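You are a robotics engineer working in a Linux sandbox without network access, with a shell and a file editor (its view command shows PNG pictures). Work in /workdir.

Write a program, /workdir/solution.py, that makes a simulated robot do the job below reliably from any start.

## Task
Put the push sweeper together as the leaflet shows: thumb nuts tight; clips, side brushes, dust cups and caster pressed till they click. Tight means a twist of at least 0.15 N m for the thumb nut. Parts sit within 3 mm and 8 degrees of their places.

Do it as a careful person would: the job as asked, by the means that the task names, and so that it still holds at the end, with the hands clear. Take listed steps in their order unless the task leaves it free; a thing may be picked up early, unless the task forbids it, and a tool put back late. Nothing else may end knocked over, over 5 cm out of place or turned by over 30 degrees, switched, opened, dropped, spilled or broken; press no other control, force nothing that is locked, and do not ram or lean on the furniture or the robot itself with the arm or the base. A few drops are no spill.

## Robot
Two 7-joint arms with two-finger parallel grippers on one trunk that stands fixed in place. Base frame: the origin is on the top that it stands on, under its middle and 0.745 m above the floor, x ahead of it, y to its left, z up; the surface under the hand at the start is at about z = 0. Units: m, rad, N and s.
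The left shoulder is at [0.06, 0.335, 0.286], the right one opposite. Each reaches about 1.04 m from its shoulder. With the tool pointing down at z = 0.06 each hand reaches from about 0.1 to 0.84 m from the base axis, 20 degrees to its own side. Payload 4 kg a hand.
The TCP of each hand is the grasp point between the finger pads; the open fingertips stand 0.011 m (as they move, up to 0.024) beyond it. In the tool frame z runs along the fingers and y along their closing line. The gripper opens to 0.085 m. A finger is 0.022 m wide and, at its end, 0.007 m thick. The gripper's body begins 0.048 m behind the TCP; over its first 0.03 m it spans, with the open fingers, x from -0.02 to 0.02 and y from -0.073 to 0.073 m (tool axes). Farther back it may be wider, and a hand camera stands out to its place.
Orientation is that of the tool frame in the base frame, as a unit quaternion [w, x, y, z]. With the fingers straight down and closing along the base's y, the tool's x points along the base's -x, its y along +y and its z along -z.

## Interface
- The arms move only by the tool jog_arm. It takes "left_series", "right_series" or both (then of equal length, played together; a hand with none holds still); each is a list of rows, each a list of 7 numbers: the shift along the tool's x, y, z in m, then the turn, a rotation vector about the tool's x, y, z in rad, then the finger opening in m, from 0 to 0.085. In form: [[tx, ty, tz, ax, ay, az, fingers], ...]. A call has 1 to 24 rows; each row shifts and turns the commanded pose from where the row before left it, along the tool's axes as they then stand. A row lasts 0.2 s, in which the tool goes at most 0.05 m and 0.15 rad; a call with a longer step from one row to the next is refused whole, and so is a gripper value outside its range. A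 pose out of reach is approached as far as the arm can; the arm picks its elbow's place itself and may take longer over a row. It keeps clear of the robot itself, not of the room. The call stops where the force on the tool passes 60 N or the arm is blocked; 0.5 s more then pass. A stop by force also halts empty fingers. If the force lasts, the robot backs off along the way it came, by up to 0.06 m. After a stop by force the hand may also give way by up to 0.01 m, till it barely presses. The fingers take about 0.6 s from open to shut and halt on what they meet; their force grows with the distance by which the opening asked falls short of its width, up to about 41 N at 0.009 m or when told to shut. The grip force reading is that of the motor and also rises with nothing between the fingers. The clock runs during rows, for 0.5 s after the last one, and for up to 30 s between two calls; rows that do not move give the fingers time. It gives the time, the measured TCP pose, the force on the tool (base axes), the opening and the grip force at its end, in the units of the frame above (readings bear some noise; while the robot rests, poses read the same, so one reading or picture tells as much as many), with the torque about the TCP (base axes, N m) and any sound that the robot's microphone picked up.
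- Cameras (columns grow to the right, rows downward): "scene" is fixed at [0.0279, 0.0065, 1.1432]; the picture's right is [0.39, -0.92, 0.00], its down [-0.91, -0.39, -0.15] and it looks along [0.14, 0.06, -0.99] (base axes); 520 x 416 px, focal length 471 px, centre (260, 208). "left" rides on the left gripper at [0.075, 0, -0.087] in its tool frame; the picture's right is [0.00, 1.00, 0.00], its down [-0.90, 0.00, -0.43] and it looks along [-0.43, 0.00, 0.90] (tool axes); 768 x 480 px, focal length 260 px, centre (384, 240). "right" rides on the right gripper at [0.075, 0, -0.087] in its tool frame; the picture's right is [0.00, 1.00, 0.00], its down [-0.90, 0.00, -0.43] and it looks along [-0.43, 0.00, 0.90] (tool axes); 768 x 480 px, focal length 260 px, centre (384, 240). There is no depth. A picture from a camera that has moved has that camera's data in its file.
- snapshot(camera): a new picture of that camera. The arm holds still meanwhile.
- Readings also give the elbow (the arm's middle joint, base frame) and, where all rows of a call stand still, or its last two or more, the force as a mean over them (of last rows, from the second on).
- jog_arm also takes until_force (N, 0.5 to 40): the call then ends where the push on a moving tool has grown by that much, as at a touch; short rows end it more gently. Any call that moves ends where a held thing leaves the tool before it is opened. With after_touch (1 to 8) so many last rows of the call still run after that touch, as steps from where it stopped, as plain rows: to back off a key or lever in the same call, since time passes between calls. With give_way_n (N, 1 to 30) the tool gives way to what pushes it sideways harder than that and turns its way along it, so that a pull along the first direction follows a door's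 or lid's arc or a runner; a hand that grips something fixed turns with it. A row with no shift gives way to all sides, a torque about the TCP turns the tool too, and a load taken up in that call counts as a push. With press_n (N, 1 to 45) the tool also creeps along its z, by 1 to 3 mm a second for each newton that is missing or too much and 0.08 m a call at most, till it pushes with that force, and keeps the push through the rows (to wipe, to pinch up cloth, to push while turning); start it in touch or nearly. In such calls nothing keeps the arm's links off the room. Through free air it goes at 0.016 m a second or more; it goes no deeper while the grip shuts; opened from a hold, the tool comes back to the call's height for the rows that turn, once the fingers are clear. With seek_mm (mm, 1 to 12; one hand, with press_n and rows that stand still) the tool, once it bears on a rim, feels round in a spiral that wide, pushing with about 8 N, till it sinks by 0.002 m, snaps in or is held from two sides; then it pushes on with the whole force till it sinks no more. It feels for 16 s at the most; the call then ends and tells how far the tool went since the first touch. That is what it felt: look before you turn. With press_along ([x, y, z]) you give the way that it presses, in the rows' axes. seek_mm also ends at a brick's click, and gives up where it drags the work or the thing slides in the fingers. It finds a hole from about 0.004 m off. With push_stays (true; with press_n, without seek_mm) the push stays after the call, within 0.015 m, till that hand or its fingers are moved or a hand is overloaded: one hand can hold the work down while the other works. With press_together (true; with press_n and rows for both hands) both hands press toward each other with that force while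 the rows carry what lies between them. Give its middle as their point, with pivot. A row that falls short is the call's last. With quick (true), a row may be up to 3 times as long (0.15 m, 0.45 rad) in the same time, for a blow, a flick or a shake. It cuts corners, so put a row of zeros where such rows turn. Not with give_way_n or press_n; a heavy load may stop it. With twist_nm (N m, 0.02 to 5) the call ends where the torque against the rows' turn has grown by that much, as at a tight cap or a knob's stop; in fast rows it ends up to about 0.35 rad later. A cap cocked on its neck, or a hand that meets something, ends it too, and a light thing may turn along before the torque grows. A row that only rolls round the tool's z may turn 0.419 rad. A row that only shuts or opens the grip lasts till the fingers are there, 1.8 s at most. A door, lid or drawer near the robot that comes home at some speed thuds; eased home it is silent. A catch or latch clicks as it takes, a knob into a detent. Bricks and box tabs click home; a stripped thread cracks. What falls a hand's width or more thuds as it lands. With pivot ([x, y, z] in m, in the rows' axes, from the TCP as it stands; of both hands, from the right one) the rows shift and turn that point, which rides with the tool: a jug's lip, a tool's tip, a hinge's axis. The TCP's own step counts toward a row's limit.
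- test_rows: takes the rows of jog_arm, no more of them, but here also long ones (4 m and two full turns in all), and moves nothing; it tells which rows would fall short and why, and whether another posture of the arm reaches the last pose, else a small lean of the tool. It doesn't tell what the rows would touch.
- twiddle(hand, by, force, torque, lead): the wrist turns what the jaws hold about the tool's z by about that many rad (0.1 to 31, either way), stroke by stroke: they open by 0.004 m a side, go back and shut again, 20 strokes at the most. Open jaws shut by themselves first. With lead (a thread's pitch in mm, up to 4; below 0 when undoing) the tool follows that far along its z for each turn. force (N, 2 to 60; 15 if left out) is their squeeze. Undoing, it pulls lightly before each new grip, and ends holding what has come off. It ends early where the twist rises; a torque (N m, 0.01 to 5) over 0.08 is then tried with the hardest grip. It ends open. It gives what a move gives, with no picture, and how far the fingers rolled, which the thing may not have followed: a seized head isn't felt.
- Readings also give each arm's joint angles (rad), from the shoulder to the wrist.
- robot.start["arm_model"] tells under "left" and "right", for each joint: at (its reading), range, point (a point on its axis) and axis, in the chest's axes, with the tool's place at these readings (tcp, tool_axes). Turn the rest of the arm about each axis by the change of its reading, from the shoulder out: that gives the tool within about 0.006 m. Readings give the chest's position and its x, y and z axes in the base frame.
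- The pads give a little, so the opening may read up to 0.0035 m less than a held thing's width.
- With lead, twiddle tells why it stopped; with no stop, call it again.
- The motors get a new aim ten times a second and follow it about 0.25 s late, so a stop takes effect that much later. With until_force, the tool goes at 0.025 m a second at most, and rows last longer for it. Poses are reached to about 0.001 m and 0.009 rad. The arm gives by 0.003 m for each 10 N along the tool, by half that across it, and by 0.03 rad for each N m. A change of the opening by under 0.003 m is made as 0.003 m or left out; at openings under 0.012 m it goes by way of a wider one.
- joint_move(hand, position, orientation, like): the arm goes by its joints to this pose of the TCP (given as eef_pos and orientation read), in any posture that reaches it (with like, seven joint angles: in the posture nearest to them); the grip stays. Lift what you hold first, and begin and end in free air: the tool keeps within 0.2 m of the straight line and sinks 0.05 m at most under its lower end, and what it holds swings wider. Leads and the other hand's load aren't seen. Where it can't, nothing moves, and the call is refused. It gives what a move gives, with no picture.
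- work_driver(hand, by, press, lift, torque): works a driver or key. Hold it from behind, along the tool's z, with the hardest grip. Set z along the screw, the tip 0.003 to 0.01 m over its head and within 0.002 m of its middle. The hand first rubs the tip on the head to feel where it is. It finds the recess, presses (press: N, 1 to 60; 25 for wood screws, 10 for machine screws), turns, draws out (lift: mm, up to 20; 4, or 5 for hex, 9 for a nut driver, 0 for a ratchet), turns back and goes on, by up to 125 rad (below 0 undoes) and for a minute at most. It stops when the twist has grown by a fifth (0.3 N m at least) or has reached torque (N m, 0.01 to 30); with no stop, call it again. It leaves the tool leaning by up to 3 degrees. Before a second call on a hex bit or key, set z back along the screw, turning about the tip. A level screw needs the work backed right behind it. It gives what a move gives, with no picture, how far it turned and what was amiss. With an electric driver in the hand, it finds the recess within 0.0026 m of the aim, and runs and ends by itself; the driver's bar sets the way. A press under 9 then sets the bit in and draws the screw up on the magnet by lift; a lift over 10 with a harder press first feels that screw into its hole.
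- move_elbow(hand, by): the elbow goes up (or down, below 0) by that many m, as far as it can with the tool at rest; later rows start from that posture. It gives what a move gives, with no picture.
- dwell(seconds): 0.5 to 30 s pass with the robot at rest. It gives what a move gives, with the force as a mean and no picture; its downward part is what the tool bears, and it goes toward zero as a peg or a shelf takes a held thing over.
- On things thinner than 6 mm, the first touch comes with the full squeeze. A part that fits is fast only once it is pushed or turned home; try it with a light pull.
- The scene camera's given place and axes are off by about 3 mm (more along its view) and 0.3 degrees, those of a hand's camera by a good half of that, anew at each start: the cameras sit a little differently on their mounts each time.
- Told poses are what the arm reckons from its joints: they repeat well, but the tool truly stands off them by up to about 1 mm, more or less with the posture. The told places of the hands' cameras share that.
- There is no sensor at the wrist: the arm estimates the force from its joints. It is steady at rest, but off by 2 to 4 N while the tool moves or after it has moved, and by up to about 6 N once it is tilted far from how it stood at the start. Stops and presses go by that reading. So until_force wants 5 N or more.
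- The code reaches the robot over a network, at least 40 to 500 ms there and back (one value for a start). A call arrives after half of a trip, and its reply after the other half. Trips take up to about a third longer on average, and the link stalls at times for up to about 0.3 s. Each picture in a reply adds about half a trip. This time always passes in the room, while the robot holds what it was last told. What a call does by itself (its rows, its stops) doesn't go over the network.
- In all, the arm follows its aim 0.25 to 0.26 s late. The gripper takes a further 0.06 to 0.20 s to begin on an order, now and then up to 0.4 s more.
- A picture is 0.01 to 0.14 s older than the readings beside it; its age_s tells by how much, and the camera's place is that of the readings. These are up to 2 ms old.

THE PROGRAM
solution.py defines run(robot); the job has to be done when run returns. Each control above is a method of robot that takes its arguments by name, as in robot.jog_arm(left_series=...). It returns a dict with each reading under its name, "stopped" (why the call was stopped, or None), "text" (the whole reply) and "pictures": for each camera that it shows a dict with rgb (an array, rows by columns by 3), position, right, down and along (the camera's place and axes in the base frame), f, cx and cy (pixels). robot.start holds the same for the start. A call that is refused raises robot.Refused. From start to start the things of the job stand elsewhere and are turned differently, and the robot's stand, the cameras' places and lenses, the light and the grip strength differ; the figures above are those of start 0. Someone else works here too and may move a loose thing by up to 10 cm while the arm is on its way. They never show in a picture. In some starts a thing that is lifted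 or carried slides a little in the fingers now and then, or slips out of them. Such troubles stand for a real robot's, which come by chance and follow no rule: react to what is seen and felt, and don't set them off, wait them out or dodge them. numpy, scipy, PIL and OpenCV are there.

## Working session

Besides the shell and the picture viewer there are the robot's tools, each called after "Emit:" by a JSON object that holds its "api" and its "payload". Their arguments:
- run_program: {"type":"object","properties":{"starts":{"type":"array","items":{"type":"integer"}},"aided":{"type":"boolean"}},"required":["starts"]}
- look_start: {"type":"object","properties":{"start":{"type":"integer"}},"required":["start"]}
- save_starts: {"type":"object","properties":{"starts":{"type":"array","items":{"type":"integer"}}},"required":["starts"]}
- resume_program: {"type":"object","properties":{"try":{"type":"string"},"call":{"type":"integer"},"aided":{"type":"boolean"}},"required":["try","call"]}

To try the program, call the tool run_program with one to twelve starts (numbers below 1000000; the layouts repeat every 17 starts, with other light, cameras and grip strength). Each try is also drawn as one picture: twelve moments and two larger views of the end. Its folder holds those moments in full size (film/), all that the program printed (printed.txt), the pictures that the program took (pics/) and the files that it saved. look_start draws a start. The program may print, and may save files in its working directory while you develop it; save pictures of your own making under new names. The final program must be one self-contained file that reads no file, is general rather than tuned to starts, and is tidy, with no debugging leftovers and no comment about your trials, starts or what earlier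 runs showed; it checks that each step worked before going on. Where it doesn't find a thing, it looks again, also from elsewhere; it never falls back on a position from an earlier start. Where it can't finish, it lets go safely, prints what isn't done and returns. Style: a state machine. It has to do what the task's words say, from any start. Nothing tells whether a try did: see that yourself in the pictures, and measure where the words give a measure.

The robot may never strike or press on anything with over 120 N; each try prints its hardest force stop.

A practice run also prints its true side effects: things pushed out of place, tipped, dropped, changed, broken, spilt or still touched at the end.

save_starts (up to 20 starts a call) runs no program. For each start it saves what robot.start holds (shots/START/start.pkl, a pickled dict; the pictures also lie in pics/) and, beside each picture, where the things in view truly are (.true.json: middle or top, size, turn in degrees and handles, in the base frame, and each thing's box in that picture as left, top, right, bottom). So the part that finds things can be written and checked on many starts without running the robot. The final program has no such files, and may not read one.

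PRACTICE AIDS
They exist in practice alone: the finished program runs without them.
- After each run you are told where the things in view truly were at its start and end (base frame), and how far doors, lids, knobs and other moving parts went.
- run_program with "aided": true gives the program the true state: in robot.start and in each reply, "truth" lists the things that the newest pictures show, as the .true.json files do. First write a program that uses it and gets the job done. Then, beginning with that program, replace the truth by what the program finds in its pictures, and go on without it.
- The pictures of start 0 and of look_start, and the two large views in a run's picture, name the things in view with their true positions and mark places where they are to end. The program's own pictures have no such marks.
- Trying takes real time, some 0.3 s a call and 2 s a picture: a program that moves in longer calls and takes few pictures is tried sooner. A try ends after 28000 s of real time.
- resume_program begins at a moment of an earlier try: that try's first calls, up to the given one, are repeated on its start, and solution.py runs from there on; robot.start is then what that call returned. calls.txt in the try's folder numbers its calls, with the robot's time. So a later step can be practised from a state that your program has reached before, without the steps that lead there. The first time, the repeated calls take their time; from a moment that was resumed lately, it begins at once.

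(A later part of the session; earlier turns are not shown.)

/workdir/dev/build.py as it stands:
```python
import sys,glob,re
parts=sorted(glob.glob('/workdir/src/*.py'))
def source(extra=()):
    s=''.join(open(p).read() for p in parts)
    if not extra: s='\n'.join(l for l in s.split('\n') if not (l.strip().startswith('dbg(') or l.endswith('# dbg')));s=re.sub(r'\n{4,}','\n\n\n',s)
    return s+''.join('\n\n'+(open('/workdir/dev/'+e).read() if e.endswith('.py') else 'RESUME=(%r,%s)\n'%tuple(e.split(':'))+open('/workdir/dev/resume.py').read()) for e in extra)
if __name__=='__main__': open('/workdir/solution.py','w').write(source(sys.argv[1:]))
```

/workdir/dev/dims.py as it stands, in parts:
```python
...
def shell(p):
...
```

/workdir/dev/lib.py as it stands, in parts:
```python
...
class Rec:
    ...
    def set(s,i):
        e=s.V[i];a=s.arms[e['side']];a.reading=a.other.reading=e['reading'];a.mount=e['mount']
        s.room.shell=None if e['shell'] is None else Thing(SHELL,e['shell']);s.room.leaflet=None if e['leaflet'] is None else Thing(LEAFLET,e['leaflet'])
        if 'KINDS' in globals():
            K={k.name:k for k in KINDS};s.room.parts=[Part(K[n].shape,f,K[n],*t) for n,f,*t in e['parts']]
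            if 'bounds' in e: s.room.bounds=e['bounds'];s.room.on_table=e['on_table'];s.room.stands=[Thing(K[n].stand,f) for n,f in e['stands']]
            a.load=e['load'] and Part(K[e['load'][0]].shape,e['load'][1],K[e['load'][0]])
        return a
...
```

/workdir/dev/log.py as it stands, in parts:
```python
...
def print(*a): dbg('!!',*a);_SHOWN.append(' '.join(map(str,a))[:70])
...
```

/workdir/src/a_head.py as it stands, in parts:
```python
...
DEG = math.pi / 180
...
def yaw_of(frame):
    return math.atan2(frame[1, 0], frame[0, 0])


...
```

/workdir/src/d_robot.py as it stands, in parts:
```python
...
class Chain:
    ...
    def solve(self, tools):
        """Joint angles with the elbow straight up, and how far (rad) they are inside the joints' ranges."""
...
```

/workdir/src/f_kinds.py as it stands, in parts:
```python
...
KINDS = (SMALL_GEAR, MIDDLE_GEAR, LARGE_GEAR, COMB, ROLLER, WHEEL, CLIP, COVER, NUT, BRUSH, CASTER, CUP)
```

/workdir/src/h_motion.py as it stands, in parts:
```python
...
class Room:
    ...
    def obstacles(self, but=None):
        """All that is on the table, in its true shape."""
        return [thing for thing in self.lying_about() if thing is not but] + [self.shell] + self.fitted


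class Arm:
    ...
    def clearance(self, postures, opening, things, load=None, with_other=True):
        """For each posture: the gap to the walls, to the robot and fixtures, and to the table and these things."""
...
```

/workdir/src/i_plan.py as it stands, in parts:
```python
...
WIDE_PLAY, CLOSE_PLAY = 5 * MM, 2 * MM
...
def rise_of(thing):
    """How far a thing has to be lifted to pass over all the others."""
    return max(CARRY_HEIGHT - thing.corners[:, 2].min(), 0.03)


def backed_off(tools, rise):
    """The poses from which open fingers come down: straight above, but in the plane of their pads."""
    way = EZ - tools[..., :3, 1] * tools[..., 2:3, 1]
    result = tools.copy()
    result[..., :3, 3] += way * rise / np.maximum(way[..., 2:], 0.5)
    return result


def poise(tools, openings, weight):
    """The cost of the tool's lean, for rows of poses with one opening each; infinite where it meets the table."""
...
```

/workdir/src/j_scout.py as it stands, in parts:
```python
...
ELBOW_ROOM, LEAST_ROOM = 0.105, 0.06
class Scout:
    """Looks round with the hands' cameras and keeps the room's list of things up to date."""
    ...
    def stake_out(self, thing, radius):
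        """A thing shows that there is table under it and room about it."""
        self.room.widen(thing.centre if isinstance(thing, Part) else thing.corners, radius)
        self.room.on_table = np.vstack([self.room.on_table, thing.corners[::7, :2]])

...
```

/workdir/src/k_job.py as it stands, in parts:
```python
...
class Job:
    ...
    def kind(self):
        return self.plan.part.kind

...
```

```bash
cd /workdir && cat src/h_motion.py
```

```text
# ---------------------------------------------------------------- moving the arms

class Setback(Exception):
    """A step did not go as planned; the job takes stock and tries again."""


class Slip(Setback):
    """A part has left the fingers."""


class Refusal(Setback):
    """The robot has refused a call."""


class Room:
    """Where it is safe to move. Walls are not seen: they are taken to stand clear of everything that is."""

    WAYS = circle(1, sides=48)

    def __init__(self):
        self.bounds = np.full(len(self.WAYS), -math.inf)
        self.dared = 0.0                    # how far beyond the bounds a part that is hard to get at may lead
        self.shell = self.leaflet = None
        self.parts, self.stands = [], []
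        self.open_places = {kind: list(kind.places) for kind in KINDS}
        self.on_table = np.zeros((0, 2))
        self.heard_click = False

    @property
    def wanted(self):
        """The kinds that are still to be fitted, in the leaflet's order."""
        return [kind for kind in KINDS if self.open_places[kind]]

    @property
    def loose(self):
        return [part for part in self.parts if not part.fitted]

    @property
    def fitted(self):
        """The parts in the shell, whose own frames are given in the shell's."""
        return [part.at(self.shell.frame @ part.frame) for part in self.parts if part.fitted]

    def widen(self, points, radii):
        reached = np.atleast_2d(points)[:, :2] @ self.WAYS.T + np.reshape(radii, (-1, 1))
        self.bounds = np.maximum(self.bounds, reached.max(0))

    def wall_gap(self, points):
        return (self.bounds - points[..., :2] @ self.WAYS.T).min(-1) + self.dared

    def is_in_shell(self, point, margin=MM):
        return Thing(SHELL_BULK, self.shell.frame).distance(point[None] * (1, 1, 0))[0] < margin

    def fixtures(self):
        return [POLE] + [self.leaflet] * (self.leaflet is not None)

    def lying_about(self):
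        """The loose parts that there is good reason to believe in, and their stands."""
        parts = [part for part in self.loose if part.is_sure or part.evidence > 0.2]
        return parts + [part.stand for part in parts if part.stand and part.is_sure] + self.stands

    def clutter(self):
        """The shell as a block, and the parts that lie about."""
        return self.lying_about() + ([Thing(SHELL_BULK, self.shell.frame)] if self.shell else [])

    def obstacles(self, but=None):
        """All that is on the table, in its true shape."""
        return [thing for thing in self.lying_about() if thing is not but] + [self.shell] + self.fitted


class Arm:
    """One arm with its gripper and camera."""

    def __init__(self, robot, side, room):
        self.robot, self.side, self.room = robot, side, room
        self.chain = Chain(robot.start, side)
        self.reading, self.other = robot.start, None
        self.mount, self.calibrated = np.eye(4), False
        self.camera_offsets = []                        # of the camera's told place from where the tool's puts it
        self.aim, self.grip = self.tool, FULL_OPEN      # what the arm and the fingers were last told
        self.load = None                                # the part in the fingers, in the tool's frame
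        self.parked = False
        self.chance = np.random.default_rng(0)

    # ---- readings

    @property
    def tool(self):
        w, x, y, z = self.reading[self.side + "_orientation"]
        return pose(self.reading[self.side + "_eef_pos"], Rotation.from_quat([x, y, z, w]).as_matrix())

    @property
    def posture(self):
        return np.array(self.reading[self.side + "_joint angles"], float)

    @property
    def opening(self):
        return float(np.clip(self.reading[self.side + "_width"], 0, FULL_OPEN))

    @property
    def force(self):
        return np.array(self.reading[self.side + "_wrist_force"], float)

    @property
    def twist(self):
        """The torque that holds the tool back from rolling forward."""
        return -float(self.tool[:3, 2] @ self.reading[self.side + "_moment"])

    @property
    def level_axes(self):
        """Along the pads, across them and upward."""
        across = self.tool[:3, 1]
        up = unit(EZ - across * across[2])
        return np.c_[np.cross(across, up), across, up]

    @property
    def carried(self):
        return self.load.at(self.tool @ self.load.frame)

    def call(self, control, aim=None, **arguments):
        """Works a control; aim is the pose that it leaves the arm with, where that is known."""
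        try:
            reply = getattr(self.robot, control)(**arguments)
        except self.robot.Refused as refusal:
            raise Refusal(f"{control} was refused: {refusal}") from refusal
        self.reading = self.other.reading = {**self.reading, **reply}
        self.aim = self.tool if aim is None or reply["stopped"] else aim
        self.room.heard_click |= bool(re.search("heard:.*(snap|click)", reply["text"]))
        if self.load and ("left the tool" in str(reply["stopped"]) or self.opening < 2 * MM):
            load, self.load = self.load, None
            raise Slip(f"the {load.kind.name} has slipped out")
        return reply

    # ---- the body as an obstacle

    def body(self):
        return self.chain.limbs(self.posture) + [Thing(hand_shape(round(self.opening / MM)), self.tool)]

    def blockers(self, posture, tool, opening, with_other=True):
        """What may stand in the way of this hand's camera."""
        own = [Thing(hand_shape(round(opening / MM)), tool), self.chain.limbs(posture)[0], self.chain.column()]
        return own + [self.other.chain.column()] + self.other.body() * with_other + self.room.fixtures()

    def view_of(self, picture):
        """A view whose place is reckoned as the tool's is, so that the two are off in the same way."""
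        self.camera_offsets.append(picture["position"] - apply(self.tool, CAMERA[:3, 3]))
        picture = {**picture, "position": picture["position"] - np.mean(self.camera_offsets, 0)}
        return View(picture, self.mount, self.blockers(self.posture, self.tool, self.opening))

    def look(self):
        return self.view_of(self.call("snapshot", self.aim, camera=self.side)["pictures"][self.side])

    def clearance(self, postures, opening, things, load=None, with_other=True):
        """For each posture: the gap to the walls, to the robot and fixtures, and to the table and these things."""
        centres, radii = self.chain.beads(postures, opening)
        if load is not None:
            tools = self.chain.forward(postures)[1]
            points = apply(load.frame, load.shape.points[::1 + len(load.shape.points) // 60])
            centres = np.concatenate([centres, points @ tools[:, :3, :3].transpose(0, 2, 1) + tools[:, None, :3, 3]], 1)
            radii = np.r_[radii, np.zeros(len(points))]

        def gap(obstacles, first=0):
            points = centres[:, first:].reshape(-1, 3)
            least = np.min([t.distance(points, 0.09) for t in obstacles] or [np.ones(len(points))], 0)
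            return (least.reshape(len(postures), -1) - radii[first:]).min(1)

        upper, hand = slice(0, Chain.UPPER_BEADS), slice(Chain.LIMB_BEADS, None)
        folded = norm(centres[:, upper, None] - centres[:, None, hand]) - radii[upper, None] - radii[hand]
        other = [self.other.chain.column()] + (self.other.bulk() if with_other else [self.other.chain.raised_arm()])
        robot = np.min([folded.min((1, 2)), gap([self.chain.column()], Chain.UPPER_BEADS),
                        gap(other + self.room.fixtures())], 0)
        table = np.minimum((centres[..., 2] - radii).min(1), gap(things, Chain.LIMB_BEADS))
        return (self.room.wall_gap(centres) - radii).min(1), robot, table

    def bulk(self):
        return self.chain.limbs(self.posture) + [Thing(HAND_BULK, self.tool)]

    def margin(self, postures, with_other=True, daring=0.0):
        """By how much each posture is clear enough to pass through."""
        opening = self.opening if self.load else max(self.opening, self.grip)
        walls, robot, table = self.clearance(postures, opening, self.room.clutter(), self.load, with_other)
        return np.min([walls + 2 * daring, robot - 0.015 + daring, table - 0.012 + 0.5 * daring], 0)

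    def strain(self, tools, opening, things):
        """How near each pose comes to the joints' limits and to obstacles; infinite where it can't be taken."""
        postures, slack = self.chain.solve(tools)
        cost, reached = np.full(len(tools), math.inf), slack > 0.05
        if reached.any():
            walls, robot, table = self.clearance(postures[reached], opening, things, with_other=False)
            gaps = np.array([(slack[reached] - 0.05) / 0.25, (walls + 0.012) / 0.05, (robot - 0.006) / 0.03, table / 0.004])
            nearness = np.maximum(1 - gaps, 0) ** 2
            cost[reached] = np.where(gaps.min(0) > 0, np.array([0.3, 1, 1, 1]) @ nearness, math.inf)
        return cost + 0.4 * norm((tools[:, :3, 3] - self.chain.shoulder)[:, :2]) ** 2

    # ---- long moves, by the joints

    def postures_about(self, middle, count, radii, heights, tilt):
        """Postures, and their poses, with the tool more or less downward, drawn from all round a point."""
        draw = self.chance.uniform
        heading, yaw, out = draw(-math.pi, math.pi, count), draw(-math.pi, math.pi, count), draw(*radii, count)
        tools = np.tile(np.eye(4), (count, 1, 1))
        tools[:, :3, :3] = Rotation.from_euler("ZY", np.c_[yaw, draw(-tilt, tilt, count)]).as_matrix() @ DOWN
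        tools[:, :3, 3] = np.c_[middle[0] + out * np.cos(heading), middle[1] + out * np.sin(heading), draw(*heights, count)]
        postures, slack = self.chain.solve(tools)
        return postures[slack > 0.1], tools[slack > 0.1]

    def route(self, goal, daring):
        """Postures that lead to the goal by straight moves of the joints, or None."""
        ends = np.array([self.posture, goal])
        needed = min(0, self.margin(ends, daring=daring).min() - 0.002)

        def span(a, b):
            return norm((b - a) * (0.5, 0.6, 0.4, 0.5, 0.25, 0.25, 0.12))

        def is_free(a, b):
            return all(self.margin(np.linspace(a, b, 3 + int(span(a, b) / step)), daring=daring).min() >= needed
                       for step in (0.08, 0.012))

        if is_free(*ends):
            return [goal]
        tools = self.chain.forward(ends)[1]
        raised, slack = self.chain.solve(np.array([shifted(tool, EZ * up) for tool in tools for up in (0.02, 0.06, 0.15)]))
        upright = ends * (1, 0.15, 1, 1, 1, 1, 1)
        stops = np.vstack([upright, upright + upright[:, [2]] * (1, 0, -1, 0, 0, 0, 0), raised[slack > 0],
                           np.repeat(ends, 40, 0) + self.chance.normal(0, 0.25, (80, 7)) * (1, 1, 0, 1, 1, 1, 1),
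                           self.postures_about(self.chain.shoulder, 600, (0.15, 0.6), (0.1, 0.5), 0.4)[0]])
        stops = stops[((stops > self.chain.limits[:, 0] + 0.05) & (stops < self.chain.limits[:, 1] - 0.05)).all(1)]
        stops = stops[self.margin(stops, daring=daring) >= needed]
        stops = np.vstack([ends, stops[np.argsort(span(ends[0], stops) + span(stops, goal))[:150]]])
        lengths, known = span(stops[:, None], stops) + 0.1, {(0, 1): False}
        lengths[0, 1] = lengths[1, 0] = 0
        while len(known) < 250:
            before, path = dijkstra(lengths, indices=1, return_predecessors=True)[1], [0]
            if before[0] < 0:
                break
            while path[-1] != 1:
                path.append(before[path[-1]])
            for a, b in zip(path, path[1:]):
                if (a, b) not in known:
                    known[a, b] = known[b, a] = is_free(stops[a], stops[b])
                    lengths[a, b] = lengths[b, a] = 0.5 * lengths[a, b] * known[a, b]
                if not known[a, b]:
                    break
            else:
                return list(stops[path[1:]])
        return None

    def legs(self, start, end):
        """Splits a move of the joints until the tool keeps near the straight line in each leg."""
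        path = self.chain.forward(np.linspace(start, end, 9))[1][:, :3, 3]
        strays = norm(path - np.linspace(path[0], path[-1], 9)).max() > 0.12
        sinks = path[:, 2].min() < min(path[0, 2], path[-1, 2]) - 0.025
        middle = (start + end) / 2
        return self.legs(start, middle) + self.legs(middle, end) if strays or sinks else [end]

    def swing(self, posture, tool):
        """One leg of a long move; where the robot refuses it, rows follow the same path."""
        x, y, z, w = Rotation.from_matrix(tool[:3, :3]).as_quat().tolist()
        try:
            stopped = self.call("joint_move", tool, hand=self.side, position=tool[:3, 3].tolist(),
                                orientation=[w, x, y, z], like=posture.tolist())["stopped"]
        except Refusal:
            dbg('REFUSED', self.side, self.posture, posture, tool[:3, 3], 'other', self.other.posture, self.clearance(np.linspace(self.posture, posture, 9), self.opening, []))
            if np.abs(posture - self.posture).max() < 0.3:
                return self.slide(tool)
            halfway = (self.posture + posture) / 2
            self.swing(halfway, self.chain.forward(halfway[None])[1][0])
            return self.swing(posture, tool)
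        if stopped:
            raise Setback(f"the {self.side} arm was {stopped}")

    def travel(self, tool):
        """Goes to a far pose of the tool, round whatever is in the way."""
        goal = self.chain.solve(tool[None])[0][0]
        if np.abs(goal - self.posture).max() < 0.01:
            return
        route = self.route(goal, 0) or self.route(goal, 0.006) or self.route(goal, 0.012)
        if route is None:
            raise Setback(f"the {self.side} arm finds no free way")
        self.parked = False
        legs = [leg for a, b in zip([self.posture] + route, route) for leg in self.legs(a, b)]
        for leg, frame in zip(legs, [*self.chain.forward(np.array(legs))[1][:-1], tool]):
            self.swing(leg, frame)

    def park(self, tools=()):
        """Folds the arm up high, out of the way of the other one and of these poses of its tool."""
        postures = self.other.chain.solve(np.reshape(tools, (-1, 4, 4)))[0] if len(tools) else self.other.posture[None]
        if len(tools) > 1:
            postures = np.linspace(postures[0], postures[-1], 7)
        centres, radii = self.other.chain.beads(postures, FULL_OPEN)

        def room_left(posture, tool):
            bulk = self.chain.limbs(posture) + [Thing(HAND_BULK, tool)]
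            return min((thing.distance(centres.reshape(-1, 3), 0.2).reshape(len(postures), -1) - radii).min()
                       for thing in bulk)

        if self.parked and room_left(self.posture, self.tool) > 0.05:
            return
        headings = np.sign(self.chain.shoulder[1]) * np.arange(-165, 166, 15) * DEG
        spots = np.array([flat_pose(*self.chain.shoulder[:2], heading) @ pose((0.23, 0, 0.5), turn(EZ * math.pi) @ DOWN)
                          for heading in headings])
        stands = self.chain.solve(spots)[0]
        merits = [10 * min(margin, 0) + min(room_left(posture, tool), 0.12) - 0.01 * abs(heading - 0.3 * headings[-1] / 3)
                  for margin, posture, tool, heading in zip(self.margin(stands), stands, spots, headings)]
        self.travel(spots[np.argmax(merits)])
        self.parked = True

    # ---- short moves, along straight lines

    def jog(self, rows, **options):
        aim = self.aim
        for row in rows:
            aim = aim @ pose(row[:3], turn(row[3:]))
        series = {self.side + "_series": [[*map(float, row), self.grip] for row in rows]}
        self.parked = False
        return self.call("jog_arm", None if "press_n" in options else aim, **series, **options)

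    def step(self, target, pace):
        """Tells the tool to go straight to a pose, by so much in each row."""
        shift, spin = apply(inverse(self.aim), target[:3, 3]), turn_of(inverse(self.aim) @ target)
        count = int(np.clip(math.ceil(max(norm(shift) / pace, norm(spin) / 0.14)), 1, 24))
        stopped = self.jog([np.r_[turn(-spin * k / count) @ shift, spin] / count for k in range(count)])["stopped"]
        if stopped:
            raise Setback(f"the {self.side} arm was {stopped}")

    def slide(self, target, pace=0.012):
        """Goes straight to a pose, through free air."""
        self.step(target, pace)
        if norm(self.tool[:3, 3] - target[:3, 3]) > 2 * MM:         # after a push, the arm's own aim lies elsewhere
            self.aim = self.tool
            self.step(target, pace)
        if norm(self.tool[:3, 3] - target[:3, 3]) > 5 * MM:
            self.aim = self.tool
            raise Setback(f"the {self.side} hand falls short of its aim")

    def sink(self, target, up=EZ):
        """Comes down to a pose in short steps, as far as nothing is in the way; tells whether it got there."""
        unloaded, depth = self.force, (self.aim[:3, 3] - target[:3, 3]) @ up
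        for height in np.linspace(depth, 0, max(math.ceil(depth / (3.8 * MM)), 1) + 1)[1:]:
            self.step(shifted(target, up * height), 2 * MM)
            lag = (self.tool[:3, 3] - self.aim[:3, 3]) @ up
            if lag > 1.3 * MM and (self.force - unloaded) @ up > 3.5 or lag > 3.5 * MM:
                dbg('    blocked', round(lag / MM, 1), self.force - unloaded, 'to go', round(norm(target[:3, 3] - self.tool[:3, 3]) / MM, 1))
                self.step(shifted(self.aim, up * lag), 2 * MM)
                return False
        return True

    def push_down(self, force, rows=np.zeros((10, 6)), **options):
        return self.jog(rows, press_n=force, press_along=(-self.aim[2, :3]).tolist(), **options)

    def roll(self, angle, pace, lead=0.0, **options):
        """Turns the tool about its z by so much in each row, following a thread; tells whether it was stopped."""
        count = math.ceil(abs(angle) / pace)
        return bool(self.jog(np.tile(np.r_[EZ * lead / math.tau, EZ] * angle / count, (count, 1)), **options)["stopped"])

        self.grip = float(np.clip(opening, 0, FULL_OPEN))
        if abs(self.opening - self.grip) > 1.5 * MM:
            self.jog(np.zeros((1, 6)))
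```

```bash
cd /workdir && cat src/d_robot.py; sed -n 1,60p dev/lib.py
```

```text
# ---------------------------------------------------------------- the robot's body

FULL_OPEN = 0.085
CAMERA = pose((0.075, 0, -0.0874), turn(EY * -0.445) @ turn(EZ * math.pi / 2))
FOCAL, PICTURE_SIZE = 260.0, np.array([768, 480])
POLE = Thing(Shape([rod(50, 0, 90, sides=12), box(-110, 70, -34, 34, 86, 122),
                    prism(circle(22, sides=8), 100, 700, top=circle(22, -145, sides=8)),
                    box(-220, 20, -110, 110, 700, 950)]), np.eye(4))
HAND_BULK = Shape([box(-22, 22, -76, 76, -105, 26), box(-60, 100, -55, 55, -190, -80)])


def tip_reach(opening):
    """How far the fingertips stand beyond the TCP; they swing on links 57.5 mm long."""
    return math.sqrt(0.0575 ** 2 - (opening / 2 - 0.0057) ** 2) - 0.033


@lru_cache(maxsize=None)
def hand_shape(opening_mm):
    """The gripper as its camera sees it, in the tool's frame."""
    half, tip = opening_mm / 2, tip_reach(opening_mm * MM) / MM
    links = np.float32([(half + 1, tip - 38), (half + 15, tip - 37), (half + 32, tip - 46),
                        (70, -80), (70, -105), (5, -105), (5, -75)])
    solids = [box(-17, 17, -32, 32, -105, -54), rod(39, -160, -100, sides=12)]
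    for s in (1, -1):
        solids += [box(-11, 11, s * half, s * (half + 7.5), tip - 38, tip),
                   box(-9, 9, s * (half + 7), s * (half + 13), tip - 45, tip - 6.5),
                   prism(cv2.convexHull(links)[:, 0] * (s, 1), -19.5, 19.5, 0)]
    return Shape(solids)


@lru_cache(maxsize=None)
def hand_beads(opening_mm):
    """Balls (x, y, z, radius) that fill the gripper, in the tool's frame."""
    half, tip = opening_mm / 2, tip_reach(opening_mm * MM) / MM
    finger = [(x, half + y, tip - 0.5, 0.5) for x in (-10.5, -3.5, 3.5, 10.5) for y in (0.5, 7)]
    finger += [(x, half + 3.75, tip - z, 3.75) for x in (-7.5, 0, 7.5) for z in (4, 11, 18, 26)]
    finger += [(x, half + y, tip - z, r) for x in (-4.5, 4.5) for y, z, r in ((9, 10, 4), (11, 20, 7))]
    finger += [(0, half + 14, tip - 33, 12), (0, half + 17, tip - 48, 18), (0, 50, -62, 22), (0, 50, -88, 22)]
    body = [(0, 0, -72, 20), (0, 0, -95, 30), (0, 0, -122, 42), (-42, 0, -103, 28), (79, 10, -99, 23), (79, -10, -99, 23),
            (52, 22, -152, 36), (52, -22, -152, 36)]
    return np.vstack([finger, np.multiply(finger, (1, -1, 1, 1)), body]) * MM


@lru_cache(maxsize=None)
def link_shape(length_mm, radius_mm):
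    return Shape([rod(radius_mm, -0.8 * radius_mm, length_mm + 0.8 * radius_mm, sides=10)])


def link(start, end, radius_mm):
    return Thing(link_shape(round(norm(end - start) / 0.01) * 10, radius_mm), pose(start, aligning(EZ, end - start)))


class Chain:
    """One arm's kinematics, from the model that the robot gives."""

    # the joints between which balls are strung, the share of the way for each ball, their radius
    LIMBS = ((1, 3, (0.3, 0.47, 0.65, 0.82, 1), 0.066), (3, 5, (0.2, 0.4, 0.6, 0.8), 0.056),
             (5, 6, (0, 0.4, 0.75), 0.05))
    UPPER_BEADS, LIMB_BEADS = 5, 12

    def __init__(self, start, side):
        model, chest = start["arm_model"][side], np.array(start["chest position"])
        self.zero, self.limits = np.array(model["at"]), np.array(model["range"])
        self.points, self.axes = np.array(model["point"]) + chest, unit(np.array(model["axis"]))
        self.tool = pose(model["tcp"] + chest, Rotation.from_matrix(np.transpose(model["tool_axes"])).as_matrix())
        points, tools = self.forward(np.zeros((1, 7)))
        self.shoulder = np.r_[points[0, 0, :2], points[0, 1, 2]]
        self.upper, self.fore, self.hand = np.diff([*points[0, [1, 3, 5], 2], tools[0, 2, 3]])
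        turned = [self.forward(np.eye(7)[[k]] * 0.1)[1][0] @ inverse(tools[0]) for k in range(7)]
        self.senses = np.sign([turn_of(frame).sum() for frame in turned])

    def forward(self, postures):
        """The joints' places and the tool's frame for each row of joint angles."""
        axes, place = np.eye(3)[None], np.zeros((len(postures), 3))
        points = []
        for point, axis, angles in zip(self.points, self.axes, (postures - self.zero).T):
            points.append(axes @ point + place)
            axes = axes @ Rotation.from_rotvec(angles[:, None] * axis).as_matrix()
            place = points[-1] - axes @ point
        frames = np.tile(np.eye(4), (len(postures), 1, 1))
        frames[:, :3, :3], frames[:, :3, 3] = axes, place
        return np.stack(points, 1), frames @ self.tool

    def solve(self, tools):
        """Joint angles with the elbow straight up, and how far (rad) they are inside the joints' ranges."""
        wrist = tools[:, :3, 3] - self.hand * tools[:, :3, 2] - self.shoulder
        out, heading = norm(wrist[:, :2]), np.arctan2(wrist[:, 1], wrist[:, 0])
        bend = (out ** 2 + wrist[:, 2] ** 2 - self.upper ** 2 - self.fore ** 2) / (2 * self.upper * self.fore)
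        elbow = np.arccos(np.clip(bend, -1, 1))
        lift = np.arctan2(out, wrist[:, 2]) - np.arctan2(self.fore * np.sin(elbow),
                                                         self.upper + self.fore * np.cos(elbow))
        forearm = Rotation.from_euler("ZY", np.c_[heading, lift + elbow]).as_matrix()
        rest = forearm.transpose(0, 2, 1) @ tools[:, :3, :3] @ turn(EZ * math.pi)
        sign = np.where(rest[:, 0, 2] < 0, -1, 1)
        postures = np.c_[heading, lift, 0 * lift, elbow, np.arctan2(sign * rest[:, 1, 2], sign * rest[:, 0, 2]),
                         sign * np.arccos(np.clip(rest[:, 2, 2], -1, 1)),
                         np.arctan2(sign * rest[:, 2, 1], -sign * rest[:, 2, 0])] * self.senses
        slack = np.minimum(postures - self.limits[:, 0], self.limits[:, 1] - postures)
        slack[:, 3] = np.minimum(slack[:, 3], elbow - 0.25)
        slack[:, 6] -= 0.1
        return postures, np.minimum(slack.min(1), 3 * (out - 0.12))

    def beads(self, postures, opening):
        """The centres (posture, ball, xyz) and the radii of balls that fill the arm and its hand."""
        points, tools = self.forward(postures)
        hand = hand_beads(round(opening / MM))
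        centres = [points[:, [a]] + (points[:, [b]] - points[:, [a]]) * np.reshape(shares, (1, -1, 1))
                   for a, b, shares, _ in self.LIMBS]
        centres.append(hand[:, :3] @ tools[:, :3, :3].transpose(0, 2, 1) + tools[:, None, :3, 3])
        radii = [radius for _, _, shares, radius in self.LIMBS for _ in shares]
        return np.concatenate(centres, 1), np.r_[radii, hand[:, 3]]

    def column(self):
        return link(self.shoulder * (1, 1, 0), self.shoulder, 52)

    def raised_arm(self):
        return link(self.shoulder, self.shoulder + EZ * self.upper, 85)

    def limbs(self, posture):
        points = self.forward(posture[None])[0][0]
        return [link(points[1], points[3], 68), link(points[3], points[5], 60), link(points[5], points[6], 50)]
import sys,json,glob,pickle,time
sys.path.insert(0,'/workdir/dev')
import build as _b
for _p in _b.parts: exec(compile(open(_p).read(),_p,'exec'))
def dbg(*a): print(*a)
np.set_printoptions(precision=3,suppress=True,linewidth=200)
def start_of(s): return pickle.load(open(f'/workdir/shots/{s}/start.pkl','rb'))
def grid(ims,cols):
    h=max(i.shape[0] for i in ims);w=max(i.shape[1] for i in ims);W=np.zeros((h*((len(ims)+cols-1)//cols),w*cols,3),np.uint8)
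    for k,i in enumerate(ims): W[k//cols*h:k//cols*h+i.shape[0],k%cols*w:k%cols*w+i.shape[1]]=i
    return W
def save(ims,cols,name='a'): cv2.imwrite(f'/workdir/v/{name}.png',grid(ims,cols)[...,::-1])
def load_pic(f):
    c=json.load(open(f.replace('.png','.json')));c={k:np.array(v) if isinstance(v,list) else v for k,v in c.items()};c['rgb']=cv2.imread(f)[...,::-1];return c
def tool_of(st,side):
    w,x,y,z=st[side+'_orientation'];return pose(st[side+'_eef_pos'],Rotation.from_quat([x,y,z,w]).as_matrix())
def start_views(st):
    ch={s:Chain(st,s) for s in('left','right')};B=[POLE]
    for s,c in ch.items(): B+=[c.column(),Thing(hand_shape(85),tool_of(st,s))]
    out=[]
    for s,o in (('left','right'),('right','left')):
        v=View(st['pictures'][s],np.eye(4),B+ch[s].limbs(np.array(st[s+'_joint angles']))[:2]+ch[o].limbs(np.array(st[o+'_joint angles'])));out.append(v)
    return out
def canvas(v,scale=1): return cv2.resize(np.clip(v.image*130,0,255).astype(np.uint8),None,fx=scale,fy=scale,interpolation=cv2.INTER_CUBIC)
def dots(im,v,thing,scale=1,col=(255,0,0),others=(),r=8,off=(0,0)):
    o=Outline(v,thing,others)
    if len(o):
        for q in (o.drawn(thing.frame)[0]-off+0.5)*scale-0.5: cv2.circle(im,tuple((q*16).astype(int).tolist()),r,col,-1,cv2.LINE_AA,4)
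def truth(s,name):
    th={}
    for f in glob.glob(f'/workdir/shots/{s}/pics/*.true.json'):
        for t in json.load(open(f))['things']:
            if t['name']==name: th[tuple(t['centre'])]=t
    return list(th.values())
class FakeRobot:
    Refused=RuntimeError
    def __init__(s,start): s.start=start
class Rec:
    def __init__(s,d):
        s.d=glob.glob(f'/workdir/runs/{d}')[0];s.log=pickle.load(open(s.d+'/log.pkl','rb'));s.room=Room();rb=FakeRobot(s.log['start'])
        s.arms={k:Arm(rb,k,s.room) for k in('left','right')};s.arms['left'].other,s.arms['right'].other=s.arms['right'],s.arms['left']
        s.V=s.log['views'];s.files=sorted(glob.glob(s.d+'/pics/*t.png'))
    def set(s,i):
        e=s.V[i];a=s.arms[e['side']];a.reading=a.other.reading=e['reading'];a.mount=e['mount']
        s.room.shell=None if e['shell'] is None else Thing(SHELL,e['shell']);s.room.leaflet=None if e['leaflet'] is None else Thing(LEAFLET,e['leaflet'])
        if 'KINDS' in globals():
            K={k.name:k for k in KINDS};s.room.parts=[Part(K[n].shape,f,K[n],*t) for n,f,*t in e['parts']]
            if 'bounds' in e: s.room.bounds=e['bounds'];s.room.on_table=e['on_table'];s.room.stands=[Thing(K[n].stand,f) for n,f in e['stands']]
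            a.load=e['load'] and Part(K[e['load'][0]].shape,e['load'][1],K[e['load'][0]])
        return a
    def file(s,i):
        e=s.V[i];fs=[f for f in s.files if f.endswith(e['side']+'.png') and np.allclose(json.load(open(f[:-3]+'json'))['position'],e['pos'],atol=1e-5)]
        return min(fs,key=lambda f:abs(int(f.split('/')[-1].split('_')[0])-e['n']))
    def view(s,i,mount=None):
        a=s.set(i)
        if mount is not None: a.mount=mount
        a.camera_offsets=[np.array(e['pos'])-apply(tool_of(e['reading'],a.side),CAMERA[:3,3]) for e in s.V[:i] if e['side']==a.side]
        v=a.view_of(load_pic(s.file(i)));v.arm=a;v.n=s.V[i]['n'];return v
    def at(s,n): return [i for i,e in enumerate(s.V) if e['n']==n][0]
TN={'comb':'lint comb','roller':'brush roller','wheel':'sweeper wheel','clip':'axle clip','cover':'gear cover','caster':'ball caster'}
```

View /workdir/runs/021_start45/film.png

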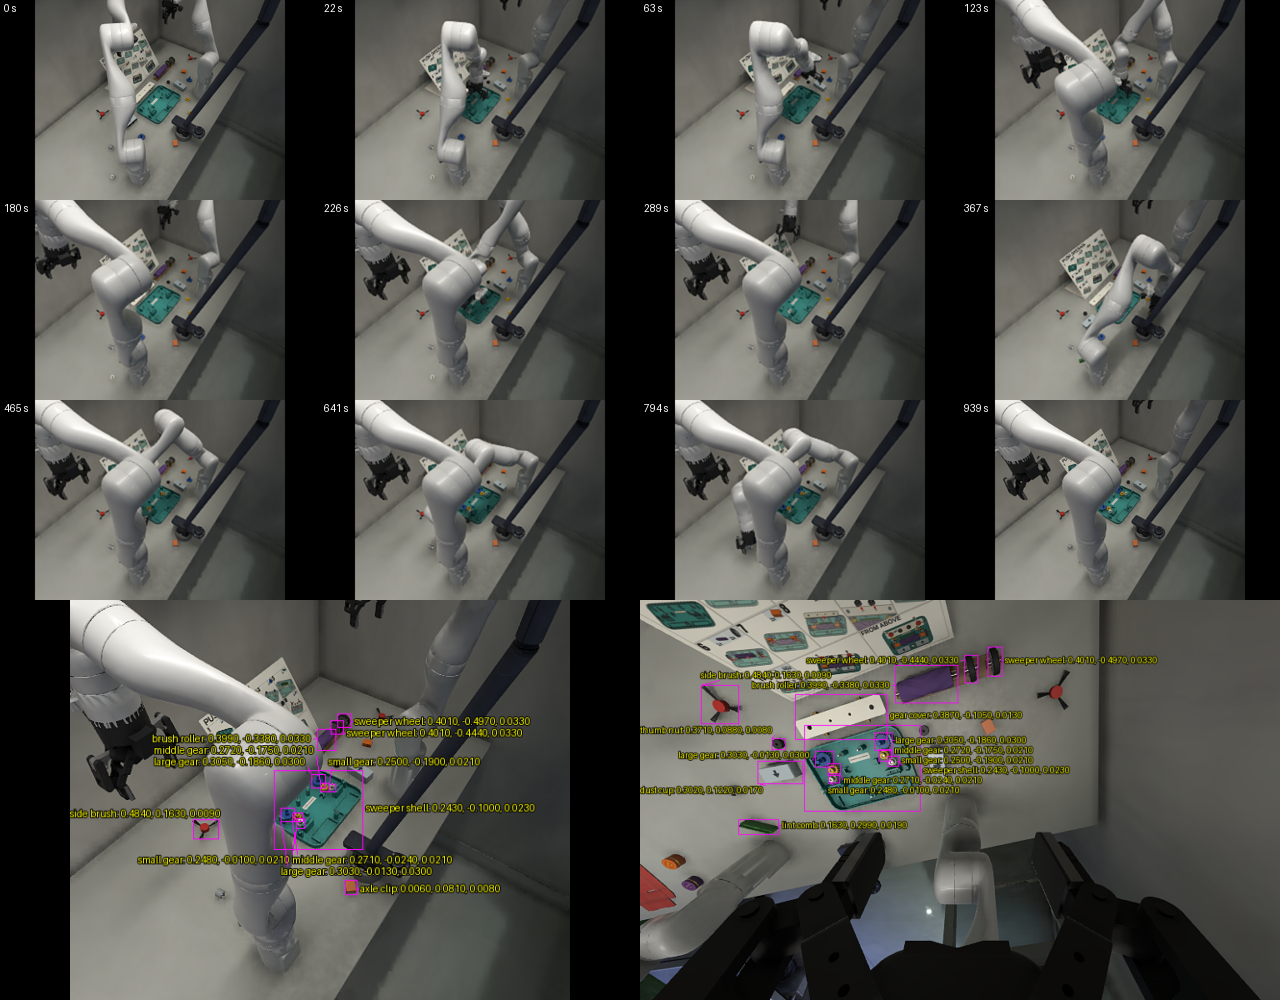

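```bash
cd /workdir/dev && cat > t48.py <<'EOF'
from lib import *
import lib;lib.dbg=lambda *a:None
# t48.py run call kind : why can't it be grasped
r=Rec(sys.argv[1]);i=min(range(len(r.V)),key=lambda i:abs(r.V[i]['n']-int(sys.argv[2])));r.set(i);room=r.room;arms=list(r.arms.values())
for a in arms:a.load=None
K=[k for k in KINDS if k.name.startswith(sys.argv[3])][0]
print('shell',room.shell.centre,'bounds',room.bounds[::4])
for g in room.loose:
  if g.kind is K and g.is_sure:
    print(g.kind.name,g.centre,round(g.evidence,2),g.studied,g.frame[2,:3],yaw_of(g.frame)/DEG)
    Scout(room,arms).stake_out(g,ELBOW_ROOM)
    for arm in arms:
        gr=K.grasps+K.pinches
        tools=(g.frame@K.spins@gr.frames[:,None]).reshape(-1,4,4);ops=np.repeat(gr.widths,len(K.spins))+2*CLOSE_PLAY
        ok=np.isfinite(poise(tools[:,None],ops,1.5)[:,0]);tools,ops=tools[ok],ops[ok]
        S=[];
        for h in (0,0.012,rise_of(g)):
            q,sl=arm.chain.solve(backed_off(tools,h));M=np.zeros((len(tools),4));M[:,0]=sl-0.05
            for o in np.unique(ops):
                w,rb,tb=arm.clearance(q[ops==o],o,room.obstacles(g)+[g],with_other=False);M[ops==o,1:]=np.c_[w+0.012,rb-0.006,tb]
            S.append(M)
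        M=np.min(S,0);print(arm.side,len(M),'pass reach,walls,robot,table',(M>0).sum(0),'all',(M>0).all(1).sum())
        for j,nm in enumerate(('reach','walls','robot','table')):
            c=(np.delete(M,j,1)>0).all(1)
            if c.any(): k=np.flatnonzero(c)[M[c,j].argmax()];print('  best',nm,M[k],'z',tools[k][:3,2],'y',tools[k][:3,1],q[k])
EOF
python t48.py 021_start45 250 comb; python t48.py 021_start57 501 thumb;python t48.py 021_start57 4067 thumb
```

```text
shell [ 0.243 -0.1    0.022] bounds [0.644 0.614 0.547 0.508 0.36  0.2   0.2   0.28  0.526 0.743 0.792 0.773]
comb [0.162 0.299 0.018] 1 False [0. 0. 1.] 147.5276500414286
left 172 pass reach,walls,robot,table [ 10 115  51 148] all 0
  best walls [ 0.059 -0.117  0.018  0.001] z [-0.38  -0.597 -0.707] y [ 0.844 -0.537 -0.   ] [-0.626  0.566  0.     2.412 -0.329  0.939 -0.075]
right 172 pass reach,walls,robot,table [109 172  19 128] all 0
  best reach [-0.527  0.041  0.005  0.016] z [-0.465 -0.731 -0.5  ] y [-0.844  0.537  0.   ] [ 1.285  1.609 -0.     0.    -0.424  2.519  2.647]
  best robot [ 0.108  0.084 -0.015  0.001] z [-0.139 -0.218 -0.966] y [ 0.844 -0.537 -0.   ] [ 1.367  1.224 -0.     0.408 -0.094  1.754 -0.369]
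shell [ 0.251 -0.132  0.022] bounds [0.95  0.764 0.434 0.426 0.341 0.2   0.2   0.234 0.4   0.652 0.834 0.933]
thumb nut [ 0.567 -0.421  0.008] 1 False [0. 0. 1.] 1.6408856002568601
left 1440 pass reach,walls,robot,table [  68 1440 1440  483] all 68
  best reach [0.791 0.108 0.026 0.001] z [ 0.454 -0.737 -0.5  ] y [-0.851 -0.525 -0.   ] [ 0.958  1.151  0.     1.136  0.27  -0.198 -0.234]
  best walls [0.519 0.132 0.022 0.001] z [ 0.762 -0.411 -0.5  ] y [-0.475 -0.88  -0.   ] [ 1.177  1.254  0.     0.873  1.443  0.583 -1.804]
  best robot [0.733 0.12  0.036 0.001] z [ 0.63  -0.595 -0.5  ] y [-0.687 -0.727 -0.   ] [ 1.075  1.169  0.     1.077 -1.144 -0.302  0.963]
  best table [0.395 0.087 0.026 0.001] z [ 0.025 -0.866 -0.5  ] y [-1.    -0.029 -0.   ] [ 0.753  1.298  0.     0.753 -1.313  0.689  1.708]
right 1440 pass reach,walls,robot,table [1219 1221 1257 1401] all 959
  best reach [0.961 0.059 0.018 0.002] z [-0.007  0.259 -0.966] y [-1.    -0.029 -0.   ] [-0.321  0.75  -0.     1.471 -0.287  1.031 -1.059]
  best walls [0.35  0.141 0.008 0.001] z [-0.2   -0.843 -0.5  ] y [-0.973  0.231 -0.   ] [ 0.314  1.116 -0.     1.228  0.833  1.544 -2.484]
  best robot [0.238 0.082 0.05  0.001] z [ 0.  0. -1.] y [-0.286  0.958 -0.   ] [-0.185  0.679 -0.     1.569 -0.     0.894 -2.666]
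  best table [0.617 0.023 0.039 0.002] z [ 0.343  0.364 -0.866] y [ 0.727 -0.687  0.   ] [-0.499  0.653 -0.     1.836 -0.85   0.699  1.993]
shell [ 0.181 -0.157  0.023] bounds [0.95  0.764 0.434 0.426 0.341 0.2   0.2   0.234 0.4   0.652 0.834 0.933]
thumb nut [-0.137 -0.019  0.008] 0.5 True [0.002 0.    1.   ] 0.5721200188829747
left 1352 pass reach,walls,robot,table [1082  802   81 1352] all 0
  best walls [ 0.642 -0.091  0.003  0.001] z [ 0.502  0.005 -0.865] y [-0.01  1.    0.  ] [2.362 0.732 0.    1.645 0.386 1.188 0.547]
  best robot [ 0.534  0.044 -0.023  0.001] z [-0.358  0.609 -0.708] y [-0.861 -0.509 -0.002] [ 1.719  0.901  0.     1.456 -0.463  1.458 -0.466]
right 1352 pass reach,walls,robot,table [1005  803   95 1352] all 0
  best walls [ 0.58  -0.091  0.003  0.001] z [ 0.502  0.005 -0.865] y [-0.01  1.    0.  ] [ 2.425  0.687 -0.     1.749  0.376  1.143  0.493]
  best robot [ 0.187  0.001 -0.016  0.002] z [ 0.067  0.251 -0.966] y [ 0.968 -0.249  0.002] [ 2.345  0.383 -0.     2.234  0.545  0.445 -1.511]
```

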